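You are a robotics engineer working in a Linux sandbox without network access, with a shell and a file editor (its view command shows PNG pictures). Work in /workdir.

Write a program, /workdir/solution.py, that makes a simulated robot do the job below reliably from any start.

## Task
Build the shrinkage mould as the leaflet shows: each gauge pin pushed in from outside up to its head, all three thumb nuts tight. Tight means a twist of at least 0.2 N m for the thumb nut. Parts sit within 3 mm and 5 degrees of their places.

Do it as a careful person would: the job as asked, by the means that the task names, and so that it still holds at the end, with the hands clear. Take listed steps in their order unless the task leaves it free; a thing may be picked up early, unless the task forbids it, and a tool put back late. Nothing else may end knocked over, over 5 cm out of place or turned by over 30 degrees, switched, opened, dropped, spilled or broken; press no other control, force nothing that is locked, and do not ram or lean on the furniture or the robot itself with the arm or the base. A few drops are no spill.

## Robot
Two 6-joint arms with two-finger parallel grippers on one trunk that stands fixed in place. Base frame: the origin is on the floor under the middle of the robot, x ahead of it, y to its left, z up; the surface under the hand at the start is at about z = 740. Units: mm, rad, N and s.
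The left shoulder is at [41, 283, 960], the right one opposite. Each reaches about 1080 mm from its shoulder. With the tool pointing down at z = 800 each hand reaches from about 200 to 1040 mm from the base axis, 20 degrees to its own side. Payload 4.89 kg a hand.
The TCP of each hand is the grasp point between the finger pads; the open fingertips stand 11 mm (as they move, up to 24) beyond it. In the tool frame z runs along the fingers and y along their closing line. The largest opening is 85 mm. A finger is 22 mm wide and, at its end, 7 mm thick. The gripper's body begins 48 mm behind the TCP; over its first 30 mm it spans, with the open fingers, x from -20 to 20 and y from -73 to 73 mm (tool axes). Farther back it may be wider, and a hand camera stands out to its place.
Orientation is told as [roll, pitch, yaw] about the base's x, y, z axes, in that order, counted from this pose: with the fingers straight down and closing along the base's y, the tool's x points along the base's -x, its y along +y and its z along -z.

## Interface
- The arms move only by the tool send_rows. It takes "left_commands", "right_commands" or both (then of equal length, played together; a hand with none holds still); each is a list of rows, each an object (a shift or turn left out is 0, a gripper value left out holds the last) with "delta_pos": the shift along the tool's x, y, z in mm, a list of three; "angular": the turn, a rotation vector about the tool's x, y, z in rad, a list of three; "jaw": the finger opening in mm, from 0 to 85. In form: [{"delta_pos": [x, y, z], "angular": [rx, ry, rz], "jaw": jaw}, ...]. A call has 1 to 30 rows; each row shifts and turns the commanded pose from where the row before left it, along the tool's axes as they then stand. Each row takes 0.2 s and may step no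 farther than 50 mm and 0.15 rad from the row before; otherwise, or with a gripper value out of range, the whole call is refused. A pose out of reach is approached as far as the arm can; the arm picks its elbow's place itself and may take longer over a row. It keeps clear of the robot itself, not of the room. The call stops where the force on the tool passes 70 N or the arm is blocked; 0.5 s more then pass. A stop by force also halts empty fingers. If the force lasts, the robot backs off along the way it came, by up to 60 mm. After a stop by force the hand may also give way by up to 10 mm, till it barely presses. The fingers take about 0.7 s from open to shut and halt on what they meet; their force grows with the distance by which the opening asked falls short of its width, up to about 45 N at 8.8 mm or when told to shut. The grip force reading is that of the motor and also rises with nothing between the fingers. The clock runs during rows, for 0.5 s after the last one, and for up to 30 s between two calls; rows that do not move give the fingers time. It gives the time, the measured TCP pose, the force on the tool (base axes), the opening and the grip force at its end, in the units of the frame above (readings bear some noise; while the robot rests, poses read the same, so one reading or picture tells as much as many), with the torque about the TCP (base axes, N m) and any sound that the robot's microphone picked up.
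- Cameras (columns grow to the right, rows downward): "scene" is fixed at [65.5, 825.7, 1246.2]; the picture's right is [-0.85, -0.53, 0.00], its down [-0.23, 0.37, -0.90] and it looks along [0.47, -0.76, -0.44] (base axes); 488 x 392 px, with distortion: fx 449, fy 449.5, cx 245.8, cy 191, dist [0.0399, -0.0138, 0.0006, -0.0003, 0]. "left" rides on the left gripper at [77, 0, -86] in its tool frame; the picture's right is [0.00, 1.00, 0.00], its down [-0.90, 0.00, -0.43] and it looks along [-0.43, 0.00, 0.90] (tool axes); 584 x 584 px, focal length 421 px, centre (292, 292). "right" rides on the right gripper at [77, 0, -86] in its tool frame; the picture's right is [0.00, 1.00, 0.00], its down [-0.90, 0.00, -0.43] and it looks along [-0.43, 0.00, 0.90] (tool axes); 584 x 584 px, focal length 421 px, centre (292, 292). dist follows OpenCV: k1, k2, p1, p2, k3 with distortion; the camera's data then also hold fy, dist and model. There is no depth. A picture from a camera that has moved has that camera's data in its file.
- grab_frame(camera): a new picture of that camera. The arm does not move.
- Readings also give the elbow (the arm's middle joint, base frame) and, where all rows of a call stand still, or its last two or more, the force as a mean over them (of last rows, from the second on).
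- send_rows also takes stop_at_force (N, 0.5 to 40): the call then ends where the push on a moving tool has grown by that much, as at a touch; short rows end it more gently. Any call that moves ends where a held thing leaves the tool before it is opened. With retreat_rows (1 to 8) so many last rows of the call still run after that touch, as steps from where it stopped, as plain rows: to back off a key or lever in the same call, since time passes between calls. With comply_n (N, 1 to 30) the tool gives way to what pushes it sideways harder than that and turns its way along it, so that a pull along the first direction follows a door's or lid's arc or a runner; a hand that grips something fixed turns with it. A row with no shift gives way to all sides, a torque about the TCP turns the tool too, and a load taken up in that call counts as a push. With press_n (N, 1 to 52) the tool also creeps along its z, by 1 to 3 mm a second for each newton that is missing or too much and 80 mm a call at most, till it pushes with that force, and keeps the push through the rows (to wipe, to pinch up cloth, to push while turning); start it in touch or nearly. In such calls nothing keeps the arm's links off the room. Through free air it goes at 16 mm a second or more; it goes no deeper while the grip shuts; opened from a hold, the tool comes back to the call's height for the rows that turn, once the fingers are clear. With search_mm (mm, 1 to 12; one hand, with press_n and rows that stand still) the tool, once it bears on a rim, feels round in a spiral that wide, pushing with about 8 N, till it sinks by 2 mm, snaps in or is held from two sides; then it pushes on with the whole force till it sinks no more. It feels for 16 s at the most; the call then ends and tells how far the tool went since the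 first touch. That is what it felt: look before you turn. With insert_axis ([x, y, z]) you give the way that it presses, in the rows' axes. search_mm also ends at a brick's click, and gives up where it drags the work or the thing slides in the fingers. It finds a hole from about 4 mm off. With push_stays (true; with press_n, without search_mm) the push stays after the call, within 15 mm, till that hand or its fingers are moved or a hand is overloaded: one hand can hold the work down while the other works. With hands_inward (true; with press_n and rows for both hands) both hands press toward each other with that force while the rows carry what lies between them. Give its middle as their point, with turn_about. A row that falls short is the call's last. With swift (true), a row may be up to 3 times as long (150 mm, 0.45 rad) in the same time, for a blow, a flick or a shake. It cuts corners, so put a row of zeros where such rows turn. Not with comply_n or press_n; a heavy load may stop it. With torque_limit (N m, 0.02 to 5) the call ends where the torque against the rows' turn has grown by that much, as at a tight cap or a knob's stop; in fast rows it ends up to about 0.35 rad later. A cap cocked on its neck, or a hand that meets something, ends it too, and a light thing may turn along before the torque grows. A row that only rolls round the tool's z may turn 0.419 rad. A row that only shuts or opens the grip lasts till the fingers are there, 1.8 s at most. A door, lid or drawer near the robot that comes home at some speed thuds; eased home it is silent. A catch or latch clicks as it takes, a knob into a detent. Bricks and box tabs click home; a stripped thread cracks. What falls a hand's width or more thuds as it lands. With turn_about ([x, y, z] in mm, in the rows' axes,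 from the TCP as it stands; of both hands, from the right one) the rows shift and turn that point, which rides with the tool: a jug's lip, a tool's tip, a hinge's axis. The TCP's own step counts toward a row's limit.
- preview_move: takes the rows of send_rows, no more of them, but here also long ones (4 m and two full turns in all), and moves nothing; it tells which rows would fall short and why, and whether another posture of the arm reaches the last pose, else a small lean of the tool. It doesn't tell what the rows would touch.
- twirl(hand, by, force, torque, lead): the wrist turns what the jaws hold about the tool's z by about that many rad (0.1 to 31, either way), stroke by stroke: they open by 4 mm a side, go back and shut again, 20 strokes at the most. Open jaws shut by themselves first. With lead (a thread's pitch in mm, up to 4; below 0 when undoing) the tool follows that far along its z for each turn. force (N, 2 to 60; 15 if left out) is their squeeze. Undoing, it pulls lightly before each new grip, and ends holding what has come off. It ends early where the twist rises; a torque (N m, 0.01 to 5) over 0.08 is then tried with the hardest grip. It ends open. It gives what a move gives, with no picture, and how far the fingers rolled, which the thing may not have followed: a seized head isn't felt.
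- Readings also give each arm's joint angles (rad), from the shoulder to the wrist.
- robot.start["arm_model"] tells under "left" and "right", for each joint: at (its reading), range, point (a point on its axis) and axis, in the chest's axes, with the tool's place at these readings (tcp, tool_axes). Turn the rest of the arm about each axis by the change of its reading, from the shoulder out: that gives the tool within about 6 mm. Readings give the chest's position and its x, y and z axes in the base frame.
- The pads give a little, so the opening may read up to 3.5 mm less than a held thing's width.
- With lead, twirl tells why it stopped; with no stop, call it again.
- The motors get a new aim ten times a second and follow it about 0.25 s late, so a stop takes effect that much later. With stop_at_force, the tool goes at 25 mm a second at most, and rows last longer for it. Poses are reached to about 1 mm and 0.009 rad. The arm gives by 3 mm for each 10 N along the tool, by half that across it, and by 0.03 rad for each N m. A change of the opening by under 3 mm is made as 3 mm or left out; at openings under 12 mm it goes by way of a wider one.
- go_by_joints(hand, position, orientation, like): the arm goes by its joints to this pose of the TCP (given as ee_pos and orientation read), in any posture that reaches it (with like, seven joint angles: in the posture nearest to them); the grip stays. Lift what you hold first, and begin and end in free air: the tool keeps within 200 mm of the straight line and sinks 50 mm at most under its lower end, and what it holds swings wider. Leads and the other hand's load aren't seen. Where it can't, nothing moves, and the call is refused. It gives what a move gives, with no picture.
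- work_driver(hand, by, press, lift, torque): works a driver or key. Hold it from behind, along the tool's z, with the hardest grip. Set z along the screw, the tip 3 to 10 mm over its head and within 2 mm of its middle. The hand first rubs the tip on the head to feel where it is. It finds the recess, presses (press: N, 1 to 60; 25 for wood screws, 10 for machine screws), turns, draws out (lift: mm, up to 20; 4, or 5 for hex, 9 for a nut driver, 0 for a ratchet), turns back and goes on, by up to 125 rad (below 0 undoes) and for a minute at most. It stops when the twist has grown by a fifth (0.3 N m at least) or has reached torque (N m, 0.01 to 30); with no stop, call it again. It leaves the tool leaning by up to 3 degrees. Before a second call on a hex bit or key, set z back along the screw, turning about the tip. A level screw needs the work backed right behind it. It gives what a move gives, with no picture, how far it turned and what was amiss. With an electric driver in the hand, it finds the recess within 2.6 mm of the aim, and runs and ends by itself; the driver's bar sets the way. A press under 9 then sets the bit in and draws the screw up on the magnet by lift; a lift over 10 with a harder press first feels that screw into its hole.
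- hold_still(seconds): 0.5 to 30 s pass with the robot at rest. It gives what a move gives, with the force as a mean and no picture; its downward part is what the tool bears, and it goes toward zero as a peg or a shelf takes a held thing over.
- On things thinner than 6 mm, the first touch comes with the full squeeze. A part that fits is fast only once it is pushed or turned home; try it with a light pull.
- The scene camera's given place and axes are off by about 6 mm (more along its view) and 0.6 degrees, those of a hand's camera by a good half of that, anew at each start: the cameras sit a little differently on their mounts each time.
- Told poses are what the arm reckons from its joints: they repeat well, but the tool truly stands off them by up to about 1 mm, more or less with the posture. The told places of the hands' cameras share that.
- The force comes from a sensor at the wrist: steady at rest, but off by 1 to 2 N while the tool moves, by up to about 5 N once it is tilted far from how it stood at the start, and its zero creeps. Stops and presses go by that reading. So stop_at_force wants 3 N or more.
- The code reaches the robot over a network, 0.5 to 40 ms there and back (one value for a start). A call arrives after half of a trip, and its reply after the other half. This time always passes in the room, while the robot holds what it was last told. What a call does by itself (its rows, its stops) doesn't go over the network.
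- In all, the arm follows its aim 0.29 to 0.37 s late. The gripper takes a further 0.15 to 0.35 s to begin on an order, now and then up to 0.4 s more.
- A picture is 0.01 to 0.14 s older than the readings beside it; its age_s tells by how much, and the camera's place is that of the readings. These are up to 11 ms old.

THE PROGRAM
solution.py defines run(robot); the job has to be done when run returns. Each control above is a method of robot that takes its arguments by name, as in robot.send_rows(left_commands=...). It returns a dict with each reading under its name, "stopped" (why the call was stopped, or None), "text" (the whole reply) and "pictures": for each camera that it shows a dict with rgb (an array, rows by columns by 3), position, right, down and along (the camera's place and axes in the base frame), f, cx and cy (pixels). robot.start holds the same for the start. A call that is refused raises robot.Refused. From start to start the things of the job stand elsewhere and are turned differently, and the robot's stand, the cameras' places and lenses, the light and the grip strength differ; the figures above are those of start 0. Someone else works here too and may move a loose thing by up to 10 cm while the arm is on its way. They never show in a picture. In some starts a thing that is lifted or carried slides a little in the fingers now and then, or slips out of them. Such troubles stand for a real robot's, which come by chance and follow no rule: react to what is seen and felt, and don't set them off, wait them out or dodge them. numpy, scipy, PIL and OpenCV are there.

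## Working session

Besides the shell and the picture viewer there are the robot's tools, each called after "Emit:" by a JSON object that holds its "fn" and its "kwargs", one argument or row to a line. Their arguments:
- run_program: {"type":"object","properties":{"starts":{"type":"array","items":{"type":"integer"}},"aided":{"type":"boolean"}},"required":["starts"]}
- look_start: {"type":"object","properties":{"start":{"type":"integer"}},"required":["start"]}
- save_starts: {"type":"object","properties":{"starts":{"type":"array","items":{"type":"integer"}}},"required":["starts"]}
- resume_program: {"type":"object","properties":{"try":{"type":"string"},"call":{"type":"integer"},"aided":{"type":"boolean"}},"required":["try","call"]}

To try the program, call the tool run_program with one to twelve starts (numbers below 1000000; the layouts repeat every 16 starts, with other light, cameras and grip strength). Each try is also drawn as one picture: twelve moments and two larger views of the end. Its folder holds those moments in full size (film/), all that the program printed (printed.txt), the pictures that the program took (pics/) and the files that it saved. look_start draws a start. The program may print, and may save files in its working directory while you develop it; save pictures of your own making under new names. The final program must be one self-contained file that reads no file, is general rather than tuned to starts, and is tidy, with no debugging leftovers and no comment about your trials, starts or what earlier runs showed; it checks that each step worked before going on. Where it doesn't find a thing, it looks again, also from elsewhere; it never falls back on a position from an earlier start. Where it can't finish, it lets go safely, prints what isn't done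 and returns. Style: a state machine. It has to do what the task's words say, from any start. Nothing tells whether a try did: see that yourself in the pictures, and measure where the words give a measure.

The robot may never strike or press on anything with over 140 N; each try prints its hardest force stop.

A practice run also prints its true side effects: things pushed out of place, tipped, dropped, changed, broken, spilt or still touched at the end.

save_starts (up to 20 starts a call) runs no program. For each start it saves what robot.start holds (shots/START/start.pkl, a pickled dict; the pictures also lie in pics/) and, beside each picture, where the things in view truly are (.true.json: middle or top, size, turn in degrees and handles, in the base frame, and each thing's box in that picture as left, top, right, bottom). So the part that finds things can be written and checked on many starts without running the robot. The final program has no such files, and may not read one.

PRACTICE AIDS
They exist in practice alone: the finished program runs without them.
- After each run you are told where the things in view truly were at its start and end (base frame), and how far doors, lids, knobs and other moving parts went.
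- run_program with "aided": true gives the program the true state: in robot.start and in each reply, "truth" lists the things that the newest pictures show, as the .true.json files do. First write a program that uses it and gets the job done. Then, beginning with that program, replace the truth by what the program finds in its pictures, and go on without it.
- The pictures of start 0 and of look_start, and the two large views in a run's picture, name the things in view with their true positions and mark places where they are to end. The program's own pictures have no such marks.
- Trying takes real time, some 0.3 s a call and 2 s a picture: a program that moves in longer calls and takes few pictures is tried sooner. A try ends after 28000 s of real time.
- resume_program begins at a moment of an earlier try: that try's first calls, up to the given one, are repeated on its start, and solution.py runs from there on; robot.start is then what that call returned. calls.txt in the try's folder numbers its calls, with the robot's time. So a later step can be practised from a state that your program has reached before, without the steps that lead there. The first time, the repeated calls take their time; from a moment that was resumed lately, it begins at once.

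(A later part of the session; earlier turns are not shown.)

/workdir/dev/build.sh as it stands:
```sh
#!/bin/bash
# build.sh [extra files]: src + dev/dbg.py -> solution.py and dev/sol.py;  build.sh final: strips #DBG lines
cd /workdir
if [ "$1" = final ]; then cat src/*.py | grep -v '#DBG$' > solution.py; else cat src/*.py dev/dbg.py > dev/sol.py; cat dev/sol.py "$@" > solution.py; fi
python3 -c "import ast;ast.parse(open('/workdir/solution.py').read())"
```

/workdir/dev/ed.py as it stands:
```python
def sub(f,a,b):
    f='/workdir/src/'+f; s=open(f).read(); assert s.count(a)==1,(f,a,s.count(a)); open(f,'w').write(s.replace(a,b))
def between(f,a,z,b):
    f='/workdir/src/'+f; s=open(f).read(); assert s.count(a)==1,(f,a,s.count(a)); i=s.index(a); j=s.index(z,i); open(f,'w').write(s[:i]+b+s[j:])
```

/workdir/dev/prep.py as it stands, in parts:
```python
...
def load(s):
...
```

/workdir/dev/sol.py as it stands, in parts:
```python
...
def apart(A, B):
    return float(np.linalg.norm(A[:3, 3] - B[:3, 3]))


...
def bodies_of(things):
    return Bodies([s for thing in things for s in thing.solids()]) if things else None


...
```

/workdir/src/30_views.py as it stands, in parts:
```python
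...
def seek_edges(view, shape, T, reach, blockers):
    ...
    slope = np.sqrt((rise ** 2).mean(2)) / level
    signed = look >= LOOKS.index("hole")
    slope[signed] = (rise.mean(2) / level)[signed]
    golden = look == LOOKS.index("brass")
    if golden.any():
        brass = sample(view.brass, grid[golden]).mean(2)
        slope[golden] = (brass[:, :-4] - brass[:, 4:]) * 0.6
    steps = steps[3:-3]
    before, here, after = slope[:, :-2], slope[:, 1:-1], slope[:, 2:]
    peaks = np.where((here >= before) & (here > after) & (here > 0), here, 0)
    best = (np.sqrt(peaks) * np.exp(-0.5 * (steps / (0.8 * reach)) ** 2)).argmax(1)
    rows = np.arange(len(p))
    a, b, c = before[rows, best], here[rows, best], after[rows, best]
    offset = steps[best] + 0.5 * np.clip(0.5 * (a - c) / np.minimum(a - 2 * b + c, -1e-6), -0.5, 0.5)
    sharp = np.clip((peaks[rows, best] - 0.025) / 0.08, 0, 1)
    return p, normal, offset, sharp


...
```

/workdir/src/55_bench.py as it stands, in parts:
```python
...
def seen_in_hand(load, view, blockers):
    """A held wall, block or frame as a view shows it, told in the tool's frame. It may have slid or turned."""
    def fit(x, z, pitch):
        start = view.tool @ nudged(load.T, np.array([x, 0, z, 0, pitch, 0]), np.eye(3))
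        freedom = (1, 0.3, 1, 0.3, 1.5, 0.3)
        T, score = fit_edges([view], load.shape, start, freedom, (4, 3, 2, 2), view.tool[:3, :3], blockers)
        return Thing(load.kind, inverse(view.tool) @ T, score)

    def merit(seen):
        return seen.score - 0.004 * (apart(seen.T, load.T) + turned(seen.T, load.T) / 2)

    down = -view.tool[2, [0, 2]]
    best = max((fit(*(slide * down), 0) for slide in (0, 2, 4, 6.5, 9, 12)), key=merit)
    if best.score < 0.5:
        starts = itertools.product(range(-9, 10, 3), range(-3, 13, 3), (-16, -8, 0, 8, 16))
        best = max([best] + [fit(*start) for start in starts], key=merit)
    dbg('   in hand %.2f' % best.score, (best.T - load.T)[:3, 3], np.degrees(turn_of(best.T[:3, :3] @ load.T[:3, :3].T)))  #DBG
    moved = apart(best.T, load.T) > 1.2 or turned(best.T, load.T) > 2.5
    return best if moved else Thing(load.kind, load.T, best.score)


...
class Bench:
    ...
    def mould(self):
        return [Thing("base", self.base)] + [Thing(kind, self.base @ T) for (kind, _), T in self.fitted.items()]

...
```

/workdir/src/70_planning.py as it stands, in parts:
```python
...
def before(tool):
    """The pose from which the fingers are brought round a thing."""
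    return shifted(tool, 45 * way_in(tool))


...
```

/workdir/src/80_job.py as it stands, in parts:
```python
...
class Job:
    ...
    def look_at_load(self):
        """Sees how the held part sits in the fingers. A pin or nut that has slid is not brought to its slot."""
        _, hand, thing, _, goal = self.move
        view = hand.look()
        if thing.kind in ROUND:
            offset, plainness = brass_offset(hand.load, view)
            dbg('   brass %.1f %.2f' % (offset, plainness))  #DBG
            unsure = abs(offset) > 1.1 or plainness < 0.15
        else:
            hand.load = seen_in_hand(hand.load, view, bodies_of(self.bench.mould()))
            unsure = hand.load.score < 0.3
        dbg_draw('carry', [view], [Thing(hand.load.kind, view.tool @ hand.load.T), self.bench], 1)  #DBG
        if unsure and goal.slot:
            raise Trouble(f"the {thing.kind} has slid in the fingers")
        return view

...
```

```bash
cd /workdir && python3 - <<'E'
import sys; sys.path.insert(0,'dev')
from ed import *
sub('30_views.py','''    before, here, after = slope[:, :-2], slope[:, 1:-1], slope[:, 2:]
    peaks = np.where((here >= before) & (here > after) & (here > 0), here, 0)''','''    last, here, following = slope[:, :-2], slope[:, 1:-1], slope[:, 2:]
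    peaks = np.where((here >= last) & (here > following) & (here > 0), here, 0)''')
sub('30_views.py','a, b, c = before[rows, best], here[rows, best], after[rows, best]','a, b, c = last[rows, best], here[rows, best], following[rows, best]')
sub('55_bench.py','''    if best.score < 0.5:
        starts = itertools.product(range(-9, 10, 3), range(-3, 13, 3), (-16, -8, 0, 8, 16))''','''    if best.score < 0.57:
        starts = itertools.product(range(-9, 10, 3), range(-3, 13, 3), range(-32, 33, 8))''')
sub('80_job.py','''            hand.load = seen_in_hand(hand.load, view, bodies_of(self.bench.mould()))
            unsure = hand.load.score < 0.3
''','''            seen = seen_in_hand(hand.load, view, bodies_of(self.bench.mould()))
            unsure = seen.score < (0.55 if apart(seen.T, hand.load.T) > 0 else 0.3)
            hand.load = seen
''')
sub('80_job.py','''"""Sees how the held part sits in the fingers. A pin or nut that has slid is not brought to its slot."""''','''"""Sees how the held part sits in the fingers. It is not brought to its slot if that is in doubt."""''')
E
dev/build.sh; cat src/70_planning.py
```

```text
# --------------------------------------------------------------------------- planning grips and ways

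Grip = collections.namedtuple("Grip", "cost held width opening style")
Goal = collections.namedtuple("Goal", "cost T slot in_air", defaults=(None, False))
Move = collections.namedtuple("Move", "cost hand thing grip goal")
Choices = collections.namedtuple("Choices", "along depth lean slack")

# For each kind, each choice with its cost: where along the part the pads take it, how far past that place
# the fingertips reach, how far the tool leans, and how much wider than the part the fingers open first.
GRIP_CHOICES = {
    "wall": Choices({0: 0, 12: 1.5, -12: 1.5, 24: 4, -24: 4, 40: 9, -40: 9}, {7: 0, 2.5: 0.5, -4: 1.5, -12: 6},
                    {0: 0, 15: 3, -15: 3, 30: 6, -30: 6}, {16: 0, 9: 0.7, 5: 2}),
    "block": Choices({0: 0, 6: 2, -6: 2}, {6: 0, 0: 0.5, -3: 1.5, -10: 3},
                     {0: 0, 15: 3, -15: 3, 30: 5, -30: 5, 45: 5.5, -45: 5.5}, {16: 0, 9: 0.7, 5: 2}),
    "pin": Choices({-6.5: 0, -5: 0.5, -9: 1.5, 0: 2, 6: 3, -13: 5}, {5.2: 0, 3.5: 2, 2: 5},
                   {0: 0, 15: 3, -15: 3, 35: 4, -35: 4}, {14: 0, 8: 0.7, 4.5: 2}),
    "nut": Choices({0: 0, -3: 1, 3: 1, -7: 3}, {11: 0, 6: 0.5, 4.5: 0.8, 2.5: 2.5},
                   {0: 0, 30: 1, -30: 1, 38: 1, -38: 1, 45: 1, -45: 1, 20: 2, -20: 2}, {16: 0, 9: 0.7, 5: 2}),
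    "frame": Choices({0: 0, 15: 2, -15: 2}, {-7: 0}, {0: 0, 15: 3, -15: 3, 30: 6, -30: 6}, {16: 0, 9: 1}),
}
STANDING_NUT_LEANS, LAYING_LEANS = {0: 0, 9: 3, -9: 3, 17: 3.8, -17: 3.8}, {45: 5, -45: 5, 58: 6, -58: 6}
FAR_ENDS = {"pin": (31.0, 5.6), "nut": (27.5, 20.6)}  # where, and how thick, one that stands on its head is taken
RESTS = {"wall": pose((0, 0, 20)), "block": pose((0, 0, 20)), "pin": pose((-10, 0, 7.5)), "frame": pose(),
         "nut": pose((0, 0, 30), about(Y_AXIS, 90))}
LEAST_GAP, AMPLE_GAP, PUSH_GAP, LAYING_GAP, FINGER_ROOM, SHARED_GRIP = 0.8, 4.0, 3.0, 6.0, 14.0, 24.0


def tool_pose(place, yaw=0, pitch=0, roll=0):
    return pose(place, about(UP, yaw) @ about(Y_AXIS, pitch) @ about(X_AXIS, roll) @ TOOL_DOWN)


def closings_for(thing):
    """The lines along which the fingers may shut on a thing: direction, middle, width and cost."""
    origin, half = np.zeros(3), thing.shape.solids[0].half
    if thing.kind == "frame":
        lines = [(Y_AXIS, origin, 55.0, 0), (Y_AXIS, 25 * Y_AXIS, 4.8, 6), (Y_AXIS, -25 * Y_AXIS, 4.8, 6)]
    elif thing.kind in BOXES:
        lines = [(axis, origin, 2 * h, 0) for axis, h in zip(np.eye(3), half) if 2 * h < OPEN]
    else:
        spokes = [about(X_AXIS, roll) @ Y_AXIS for roll in range(0, 180, 20)]
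        along, width = FAR_ENDS[thing.kind] if thing.T[2, 0] > 0.9 else (0.0, 2 * half[0])
        lines = [(y, along * X_AXIS, width, 12 * abs(y @ thing.T[2, :3])) for y in spokes]
        lines += [(X_AXIS, 16.5 * X_AXIS, 48.0, 7)] if thing.kind == "pin" else []
    return [(sign * y, *rest) for y, *rest in lines for sign in (1, -1) if abs(y @ thing.T[2, :3]) < 0.75]


def grips_for(thing):
    """The ways to take a thing as it lies, the handiest first."""
    choices, down, grips = GRIP_CHOICES[thing.kind], -thing.T[2, :3], []
    standing_nut = thing.kind == "nut" and down[0] > 0.9
    if is_upright_round(thing):
        choices = choices._replace(along={0: 0}, lean=STANDING_NUT_LEANS if standing_nut else LAYING_LEANS)
    for y, middle, width, line_cost in closings_for(thing):
        lengthwise = X_AXIS if abs(y[0]) < 0.5 else Y_AXIS
        straight = max((s * a for a in (lengthwise, cross(y, lengthwise)) for s in (1, -1)), key=lambda a: a @ down)
        height = np.abs(straight) @ thing.shape.solids[0].half if thing.kind in BOXES else np.inf
        depths = [(depth, cost) for depth, cost in choices.depth.items() if depth + height > 5]
        for lean, lean_cost in choices.lean.items():
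            z = about(y, lean) @ straight
            axes = np.column_stack([cross(y, z), y, z])
            for (along, a), (depth, b) in itertools.product(choices.along.items(), depths):
                held = inverse(pose(middle + along * lengthwise + (depth - fingertip(width)) * z, axes))
                cost = line_cost + lean_cost + a + b
                style = SOUND if cost < 5 and (thing.kind != "nut" or standing_nut) else FAIR
                grips += [Grip(cost + c, held, width, width + slack, style) for slack, c in choices.slack.items()]
    return sorted(grips, key=lambda grip: grip.cost)


def rough_grips_for(thing):
    """Grabs at a thing from straight above, whichever way it lies."""
    points, grips = carry(thing.T, thing.shape.skin) - thing.place, []
    depths = [depth for depth in (14, 9, 5, 2, -4, -11) if 6 - points[:, 2].max() < depth < 3 - points[:, 2].min()]
    step, least = (15, 40) if thing.kind == "wall" else (4, 15)
    for tool in (tool_pose(thing.place, heading(thing.T) + yaw) for yaw in np.arange(0, 360, 7.5)):
        span = points @ tool[:3, 1]
        width, middle = min(np.ptp(span), least), (span.max() + span.min()) / 2
        for aside, depth, slack in itertools.product(range(-2, 3), depths, (10, 4)) if np.ptp(span) < 62 else ():
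            held = inverse(tool @ pose((step * aside, middle, depth - fingertip(width)))) @ thing.T
            cost = 12 + np.ptp(span) / 15 + 2 * abs(aside) + (14 - depth) / 3 + (10 - slack) / 6
            grips.append(Grip(cost, held, width, np.ptp(span) + slack, ROUGH))
    return sorted(grips, key=lambda grip: grip.cost)


def pushes_for(thing, way):
    """The poses from which the shut fingers can push a thing along a level line through its middle."""
    own, heights = bodies_of([thing]), carry(thing.T, thing.shape.skin)[:, 2]
    for rise, spin in itertools.product((2.5, 6, 12, 22), (0, 180, 90, 270)):
        if rise < np.ptp(heights) - 4:
            place = np.r_[thing.place[:2], heights.min() + rise + fingertip(0)]
            tool = tool_pose(place, math.degrees(math.atan2(way[1], way[0])) + spin)
            while (gap := own.clearance(carry(tool, gripper_skin(0)), PUSH_GAP)) < PUSH_GAP:
                tool = shifted(tool, -way * (PUSH_GAP + 0.5 - gap))
            yield Grip(rise / 5 + spin % 180 / 90, inverse(tool) @ thing.T, 0.0, 0.0, PUSH)


def way_in(tool):
    """The steepest line along which the open fingers can be brought round a thing, pointing up."""
    return unit(UP - tool[2, 1] * tool[:3, 1])


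def before(tool):
    """The pose from which the fingers are brought round a thing."""
    return shifted(tool, 45 * way_in(tool))


def hovering(T, points, level):
    """The tool's pose, raised as far as it takes to bring these points and the shut fingertips above a level."""
    lowest = min(carry(T, some)[:, 2].min() for some in (points, gripper_skin(20)))
    return shifted(T, UP * max(0.0, level - lowest))


def entry_of(kind, goal):
    """The pose from which a part goes straight to its goal, if not from above."""
    return goal.T @ pose((-ENTRY["pin"] - 6, 0, 0)) if kind == "pin" and goal.slot else goal.T


def rolled_for(grip, T):
    """A lying round part's pose, rolled about its axis so that the tool that holds it points down."""
    roll = math.atan2(-T[2, 2], -T[2, 1]) - math.atan2(grip.held[2, 2], grip.held[2, 1])
    return T @ pose(axes=turn(roll * X_AXIS))


def plan_move(bench, hands, things):
    """The best next move for any of these things: into its slot or, failing that, toward a handier pose."""
    for plan in (Planner.into_slot, Planner.onto_its_foot, Planner.into_other_hand, Planner.into_the_open,
                 Planner.grabbed_out, Planner.pushed_free):
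        best = None
        for thing in things:
            if plan is Planner.into_slot or not bench.started_slot(thing):
                best = plan(Planner(bench, thing), hands, thing, best.cost if best else np.inf) or best
        if best:
            return best
    return None


def plan_room(bench, hands, strays):
    """A move that takes a fitted wall out again, where a fallen one lies too close to it to be taken."""
    for slot in [slot for slot in bench.fitted if slot[0] == "wall" and strays and bench.next_kind() == "wall"]:
        T = bench.slot_pose(slot)
        if bodies_of(strays).clearance(carry(T, SHAPES["wall"].skin), FINGER_ROOM) < FINGER_ROOM:
            wall = bench.unfit(slot, T)
            move = plan_move(bench, hands, [wall])
            if move and move.grip.style in (SOUND, FAIR):
                return move
            bench.forget(wall)
            bench.fit(slot)
    return None


def plan_clearing(bench, hands, things):
    """A move that takes the frame aside, where it keeps the fingers from one of these things."""
    for frame in bench.loose_of("frame") if things and things[0].kind != "frame" else ():
        if bodies_of([frame]).clearance(np.array([thing.place for thing in things]), 30) < 30:
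            return Planner(bench, frame).into_the_open(hands, frame, np.inf)
    return None


class Planner:
    """Chooses hands, grips and ways that are within reach and clear of what is on the bench."""

    def __init__(self, bench, without=None):
        self.bench, self.without = bench, without
        self.bodies, self.ceiling = bench.bodies(without), bench.ceiling()

    # ----- what a pose costs

    def gap(self, hand, T, points, limit):
        """The least distance from these points of the hand, or from its arm, to anything."""
        arm = self.bodies.clearance(hand.arm.posture(T)[1], LINK_RADIUS + limit) - LINK_RADIUS
        return min(arm, self.bodies.clearance(carry(T, points), limit))

    def strain(self, hand, thing, grip, T, openings):
        """The cost of holding a thing in this pose and of hovering over that, or None where the hand can't."""
        tool = T @ inverse(grip.held)
        lowest = min(tool[2, 3] - 27, (thing.shape.skin @ T[2, :3]).min() + T[2, 3])
        above = shifted(tool, UP * max(0.0, self.ceiling - lowest))
        if tool[2, 2] > -0.3 or not hand.arm.reaches(above):
            return None
        gap = AMPLE_GAP
        for opening in openings:
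            points = carry(tool, gripper_skin(round(opening)))
            least = self.bodies.clearance(points, AMPLE_GAP)
            if least < LEAST_GAP:
                return None
            if least < gap:
                gap = min(gap, 2 * least, self.bodies.clearance(points + 3 * UP, AMPLE_GAP))
        points, poses = gripper_skin(round(openings[0])), (shifted(tool, z * way_in(tool)) for z in (10, 28))
        if not hand.arm.reaches(tool) or any(self.gap(hand, T, points, 1) < 0.5 for T in poses):
            return None
        _, _, bend, _, _, spin = hand.arm.posture(above)[0]
        awkward = 6 * max(0.7 - bend, bend - 2.15, 0) + 3 * max(abs(spin) - 2.5, 0) + 0.1 * abs(spin)
        return AMPLE_GAP - gap + awkward + 4 * (1 + tool[2, 2]) ** 2

    def taking(self, hand, thing, grip):
        """The cost of taking a thing so, or None. A grip that has failed costs more, and isn't tried thrice."""
        tool = thing.T @ inverse(grip.held)
        failures = sum(np.abs((tool * T)[:3, 1:3].sum(0)).min() > 0.95 for T in self.bench.failed if apart(tool, T) < 9)
        strain = self.strain(hand, thing, grip, thing.T, (grip.opening, grip.width)) if failures < 2 else None
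        if strain is None or not hand.arm.reaches(hovering(before(tool), gripper_skin(OPEN), self.ceiling)):
            return None
        return strain + 3 * failures + turned(hand.aim, tool) / 200 + apart(hand.aim, tool) / 600

    def putting(self, hand, thing, grip, goal):
        poses = (goal.T, entry_of("pin", goal)) if goal.slot and thing.kind == "pin" else (goal.T,)
        strains = [self.strain(hand, thing, grip, T, (grip.width + RELEASE_SLACK,)) for T in poses]
        return None if None in strains else max(strains)

    def best_goal(self, hand, thing, grip, goals):
        """The cheapest of the goals for a thing in this grip, or None."""
        best = None
        for goal in goals:
            if best and goal.cost >= best.cost - 0.3:
                break
            if thing.kind in ROUND and abs(goal.T[2, 0]) < 0.5 and grip.style != ROUGH:
                goal = goal._replace(T=shifted(rolled_for(grip, goal.T), LAYING_GAP * is_upright_round(thing) * UP))
            cost = self.putting(hand, thing, grip, goal) if goal.T[2, :3] @ grip.held[2, :3] < -0.3 else None
            if cost is not None and (best is None or goal.cost + cost < best.cost):
                if hand.load is None or self.route(hand, goal.T @ inverse(grip.held)):
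                    best = goal._replace(cost=goal.cost + cost)
        return best

    def best_move(self, hands, thing, goals, bound, grips):
        """The cheapest way to take a thing and bring it to one of the goals, if that costs less than the bound."""
        best, goal_of = None, {}
        for grip in grips if goals else ():
            if grip.cost >= bound - 2.0:
                break
            for hand in hands:
                key = hand.side, grip.held.tobytes()
                taking = self.taking(hand, thing, grip) if goal_of.get(key, True) else None
                if taking is not None and grip.cost + taking < bound:
                    if key not in goal_of:
                        goal_of[key] = self.best_goal(hand, thing, grip, goals)
                    if goal_of[key] and grip.cost + taking + goal_of[key].cost < bound:
                        bound = grip.cost + taking + goal_of[key].cost
                        best = Move(bound, hand, thing, grip, goal_of[key])
        return best

    def best_push(self, hands, thing, way, goal, bound):
        """The cheapest way to push a thing straight to a goal, if that costs less than the bound."""
        best = None
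        for grip, hand in itertools.product(pushes_for(thing, way), hands) if goal.cost < bound else ():
            taking, start = self.taking(hand, thing, grip), thing.T @ inverse(grip.held)
            if taking is not None and grip.cost + taking + goal.cost < bound:
                poses = [shifted(start, by * way) for by in np.linspace(0, apart(thing.T, goal.T) + PUSH_GAP, 12)]
                if all(hand.arm.reaches(T) and self.gap(hand, T, gripper_skin(0), 1) > 0.5 for T in poses):
                    bound = grip.cost + taking + goal.cost
                    best = Move(bound, hand, thing, grip, goal)
        return best

    # ----- where a part may go

    def slot_goals(self, thing):
        """All the poses in which a part is right in a free slot that no stray part lies at."""
        strays = bodies_of([t for t in self.bench.loose if t is not self.without and self.bench.lies_on_base(t)])
        started, goals = self.bench.started_slot(thing), []
        ways = HALF_TURNS if thing.kind in BOXES else [pose()]
        if thing.kind == "nut":
            ways = [pose(axes=about(X_AXIS, roll)) for roll in range(0, 360, 30)]
        if thing.kind != self.bench.next_kind():
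            return []
        for slot in [started] if started else self.bench.free_slots(thing.kind):
            T = self.bench.slot_pose(slot)
            points = np.vstack([carry(shifted(T, rise * UP), thing.shape.skin) for rise in (0, 30)])
            if strays is None or strays.clearance(points, FINGER_ROOM) >= FINGER_ROOM:
                goals += [Goal(apart(T, thing.T) / 200 * (thing.kind != "wall"), T @ way, slot) for way in ways]
        return sorted(goals, key=lambda goal: goal.cost)

    def rest_goals(self, thing, rest, toward, room):
        """Poses for a thing at the roomy spots of the bench that lie most on its way to a place."""
        others, grid, spots = bodies_of(self.bench.things(self.without)), self.bench.spots, []
        free = others.distances(grid + 12 * UP).min(0)
        detour = sum(np.linalg.norm(grid - place, axis=1) for place in (thing.place, toward, toward))
        for index in np.argsort(0.7 * detour - 4 * np.minimum(free, 110)):
            if free[index] > room + 15 and all(np.linalg.norm(grid[index] - spot) > 70 for spot in spots):
                spots.append(grid[index])
                poses = [level_pose(*grid[index], yaw) @ rest for yaw in range(0, 360, 30)]
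                yield [Goal(0.3 * len(spots), T) for T in poses
                       if others.clearance(carry(T, thing.shape.skin), room) >= room]

    def foot_goals(self, hands, thing):
        """Places where a thing can be put down the right way up, and from where it can go on into a slot."""
        goals = []
        for here in self.rest_goals(thing, RESTS[thing.kind], self.bench.base[:3, 3], 25):
            there = Thing(thing.kind, here[0].T) if here else None
            if there and self.into_slot(hands, there, 11):
                goals += here
            if len(goals) >= 30:
                break
        flipped = [goal._replace(T=goal.T @ HALF_TURNS[2]) for goal in goals if thing.kind in BOXES]
        return sorted(goals + flipped, key=lambda goal: goal.cost)

    def open_goals(self, thing, axes=None):
        """Places between the arms, with room all round, where a thing can be laid down or else lowered as it is."""
        if axes is None:
            axes = about(Y_AXIS, 6 * (thing.kind == "nut")) if thing.kind in ROUND else levelled(thing.T)[:3, :3]
        rest = pose(-UP * (thing.shape.skin @ axes[2]).min(), axes)
        room = 16 if thing.kind == "frame" else 30
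        spots = itertools.islice(filter(None, self.rest_goals(thing, rest, self.meeting(), room)), 8)
        return [goal for here in spots for goal in here if apart(goal.T, thing.T) > 60]

    def meeting(self):
        """A place over the bench that both hands reach well."""
        return np.array([np.clip(self.bench.spots[:, 0].mean(), 560, 680), 0, self.ceiling + 55])

    # ----- the kinds of move

    def into_slot(self, hands, thing, bound):
        goals = self.slot_goals(thing)
        if thing.kind == "pin" and self.bench.started_slot(thing):
            return self.best_push(hands, thing, goals[0].T[:3, 0], goals[0], bound) if goals else None
        if thing.kind == "pin" and abs(thing.T[2, 0]) > 1e-6:
            return None
        return self.best_move(hands, thing, goals, bound, [grip for grip in grips_for(thing) if grip.style == SOUND])

    def onto_its_foot(self, hands, thing, bound):
        return self.best_move(hands, thing, self.foot_goals(hands, thing), bound, grips_for(thing))

    def into_other_hand(self, hands, thing, bound):
        """A wall that lies flat is taken across its height and held out, half turned up, for the other hand."""
        best = None
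        for grip in grips_for(thing) if thing.kind == "wall" else ():
            if grip.width > 20 and abs(grip.held[2, 1]) > 0.999 and abs(abs(grip.held[0, 3]) - SHARED_GRIP) < 1:
                for hand in hands:
                    goal = Goal(0.0, tool_pose(self.meeting(), roll=-45 * hand.arm.flip[1]) @ grip.held, in_air=True)
                    best = self.best_move([hand], thing, [goal], best.cost if best else bound, [grip]) or best
        return best

    def into_the_open(self, hands, thing, bound):
        return self.best_move(hands, thing, self.open_goals(thing), bound, grips_for(thing))

    def grabbed_out(self, hands, thing, bound):
        return self.best_move(hands, thing, self.open_goals(thing, thing.T[:3, :3]), bound, rough_grips_for(thing))

    def pushed_free(self, hands, thing, bound):
        """A thing that the fingers can't get round is pushed to where they have more room."""
        points, best = carry(thing.T, thing.shape.skin) + 2.5 * UP, None
        tall = self.bodies.high[:, 2] > points[:, 2].min() + 2
        tips = np.array([carry(thing.T @ inverse(grip.held), (0, side * (grip.opening / 2 + 6), fingertip(grip.width)))
                         for grip in rough_grips_for(thing) for side in (-1, 1)]).reshape(-1, 3)
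        level_axis = thing.T[:3, np.abs(thing.T[2, :2]).argmin() if abs(thing.T[2, 0]) > 0.5 else 0]
        for way in (about(UP, yaw) @ unit(level_axis * (1, 1, 0)) for yaw in range(0, 360, 30)):
            shifts = itertools.takewhile(lambda by: self.bodies.clearance(points + by, 1) > -1.5,
                                         np.arange(5, 115, 5)[:, None] * way)
            for by in list(shifts)[3::3]:
                room = self.bodies.distances(tips + by, tall).min(0, initial=18).reshape(-1, 2).min(1).max(initial=0)
                if np.linalg.norm((self.bench.spots - thing.place - by)[:, :2], axis=1).min() < 60:
                    goal = Goal(1.5 * (18 - room) + np.linalg.norm(by) / 25, shifted(thing.T, by))
                    best = self.best_push(hands, thing, way, goal, best.cost if best else bound) or best
        return best

    def taking_over(self, hand, giver):
        """The grip with which a hand takes a wall out of the other one."""
        wall = giver.pose @ giver.load.T
        tool = tool_pose(wall[:3, 3], roll=-45 * hand.arm.flip[1])
        straight = np.rint(tool[:3, :3].T @ wall[:3, :3])
        aside = SHARED_GRIP * np.sign(giver.load.T[0, 3])
        return Grip(0.0, pose((-aside, 0, fingertip(10) - 7), straight), 10.0, 30.0, SOUND)

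    def onward(self, hands, hand, grip, slots):
        """The best move for the part that a hand holds: into a slot if it may, or else down onto the bench."""
        thing, grip = Thing(hand.load.kind, hand.pose @ hand.load.T), grip._replace(held=hand.load.T)
        for goals in (lambda: self.slot_goals(thing) if slots else [], lambda: self.foot_goals(hands, thing),
                      lambda: self.open_goals(thing)):
            goal = self.best_goal(hand, thing, grip, goals())
            if goal:
                return Move(goal.cost, hand, thing, grip, goal)
        return None

    # ----- the way there

    def safest_detours(self, hand, A, B):
        """Pairs of stations between two poses, along which a small part would best be carried, the best first.
        The tool turns between the two stations."""
        a, b = (carry(T, hand.load.T[:3, 3]) for T in (A, B))
        corners = carry(self.bench.base, [(x, y, 0) for x in (-130, 130) for y in (-135, 135)])
        spots = self.bench.spots[((self.bench.spots[:, :2] - BENCH_AREA[::2]) % 75 == 0).all(1)]
        places = np.vstack([a, b, corners, spots]) * (1, 1, 0) + BENCH * UP
        firsts, seconds = ([shifted(T, (place - own) * (1, 1, 0)) for place in places] for T, own in ((A, a), (B, b)))
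        risk = self.bench.risk_of_fall(np.linspace(places[:, None], places, 16)).mean(0)
        length = np.linalg.norm(places[:, None] - places, axis=2)
        turning = abs(hand.arm.posture(A)[0][5] - hand.arm.posture(B)[0][5]) * hand.pace / ROW_TURN
        there, on = (risk[end] * length[end] + 60 * (length[end] > 0) + [1e6 * (not hand.arm.reaches(T)) for T in poses]
                     for end, poses in enumerate((firsts, seconds)))
        cost = there[:, None] + risk * np.maximum(length, turning) + on
        best = np.unravel_index(np.argsort(cost, axis=None)[[0, 3, 12]], cost.shape)
        return [[firsts[i], seconds[j]] for i, j in zip(*best)]

    def kept_low(self, hand, poses, points, ends):
        """The poses, sunk as far as the things under them and the way's two ends allow, so that nothing falls far.
        They stay higher than any loose part, wherever that may be by now."""
        floor, sinks = max([top_of(thing) for thing in self.bench.loose] + [BENCH + 22]) + 10, []
        for T in poses:
            lower = (shifted(T, -by * UP) for by in np.arange(carry(T, points)[:, 2].min() - floor, 0, -8)[::-1])
            clear = itertools.takewhile(lambda P: hand.arm.reaches(P) and self.gap(hand, P, points, 12) >= 12, lower)
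            sinks.append(apart(T, [T, *clear][-1]))
        for index, end in zip((0, -1), ends):
            sinks[index] = min(sinks[index], apart(poses[index], end))
        along = np.cumsum([0] + [apart(*pair) for pair in itertools.pairwise(poses)])
        sinks = (sinks + 0.7 * np.maximum(np.abs(along[:, None] - along) - 15, 0)).min(1)
        return [shifted(T, -by * UP) for T, by in zip(poses, sinks)]

    def route(self, hand, B, jaw=None):
        """Poses that lead the hand up, across and down to B, or None."""
        points = np.vstack([hand.outline(jaw), gripper_skin(20)[::4]])
        A, (start, end) = hand.aim, (hovering(T, points, self.ceiling) for T in (hand.aim, B))
        if not (hand.arm.reaches(B) and hand.arm.reaches(end)):
            return None
        needed = min(self.gap(hand, T, points, 10) for T in (start, end)) - 1
        small = hand.load is not None and hand.load.kind in SMALL
        drawn_in = [[shifted(T, (-min(pull, max(T[0, 3] - 450, 0)), 0, rise)) for T in (start, end)]
                    for pull, rise in ((0, 35), (70, 20), (-70, 30), (150, 20), (260, 40), (150, 200))]
        for detour in (self.safest_detours(hand, start, end) if small else []) + [[]] + drawn_in:
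            legs = itertools.pairwise([start, *detour, end])
            across = [start] + [T for a, b in legs for T in hand.arm.way(a, b, hand.pace)]
            if all(hand.arm.reaches(T) and self.gap(hand, T, points, 10) > needed for T in across[1:]):
                across = self.kept_low(hand, across, points, (A, B)) if small else across
                return across[apart(A, across[0]) < 1:] + [B] * (apart(across[-1], B) > 0)
        return None
```

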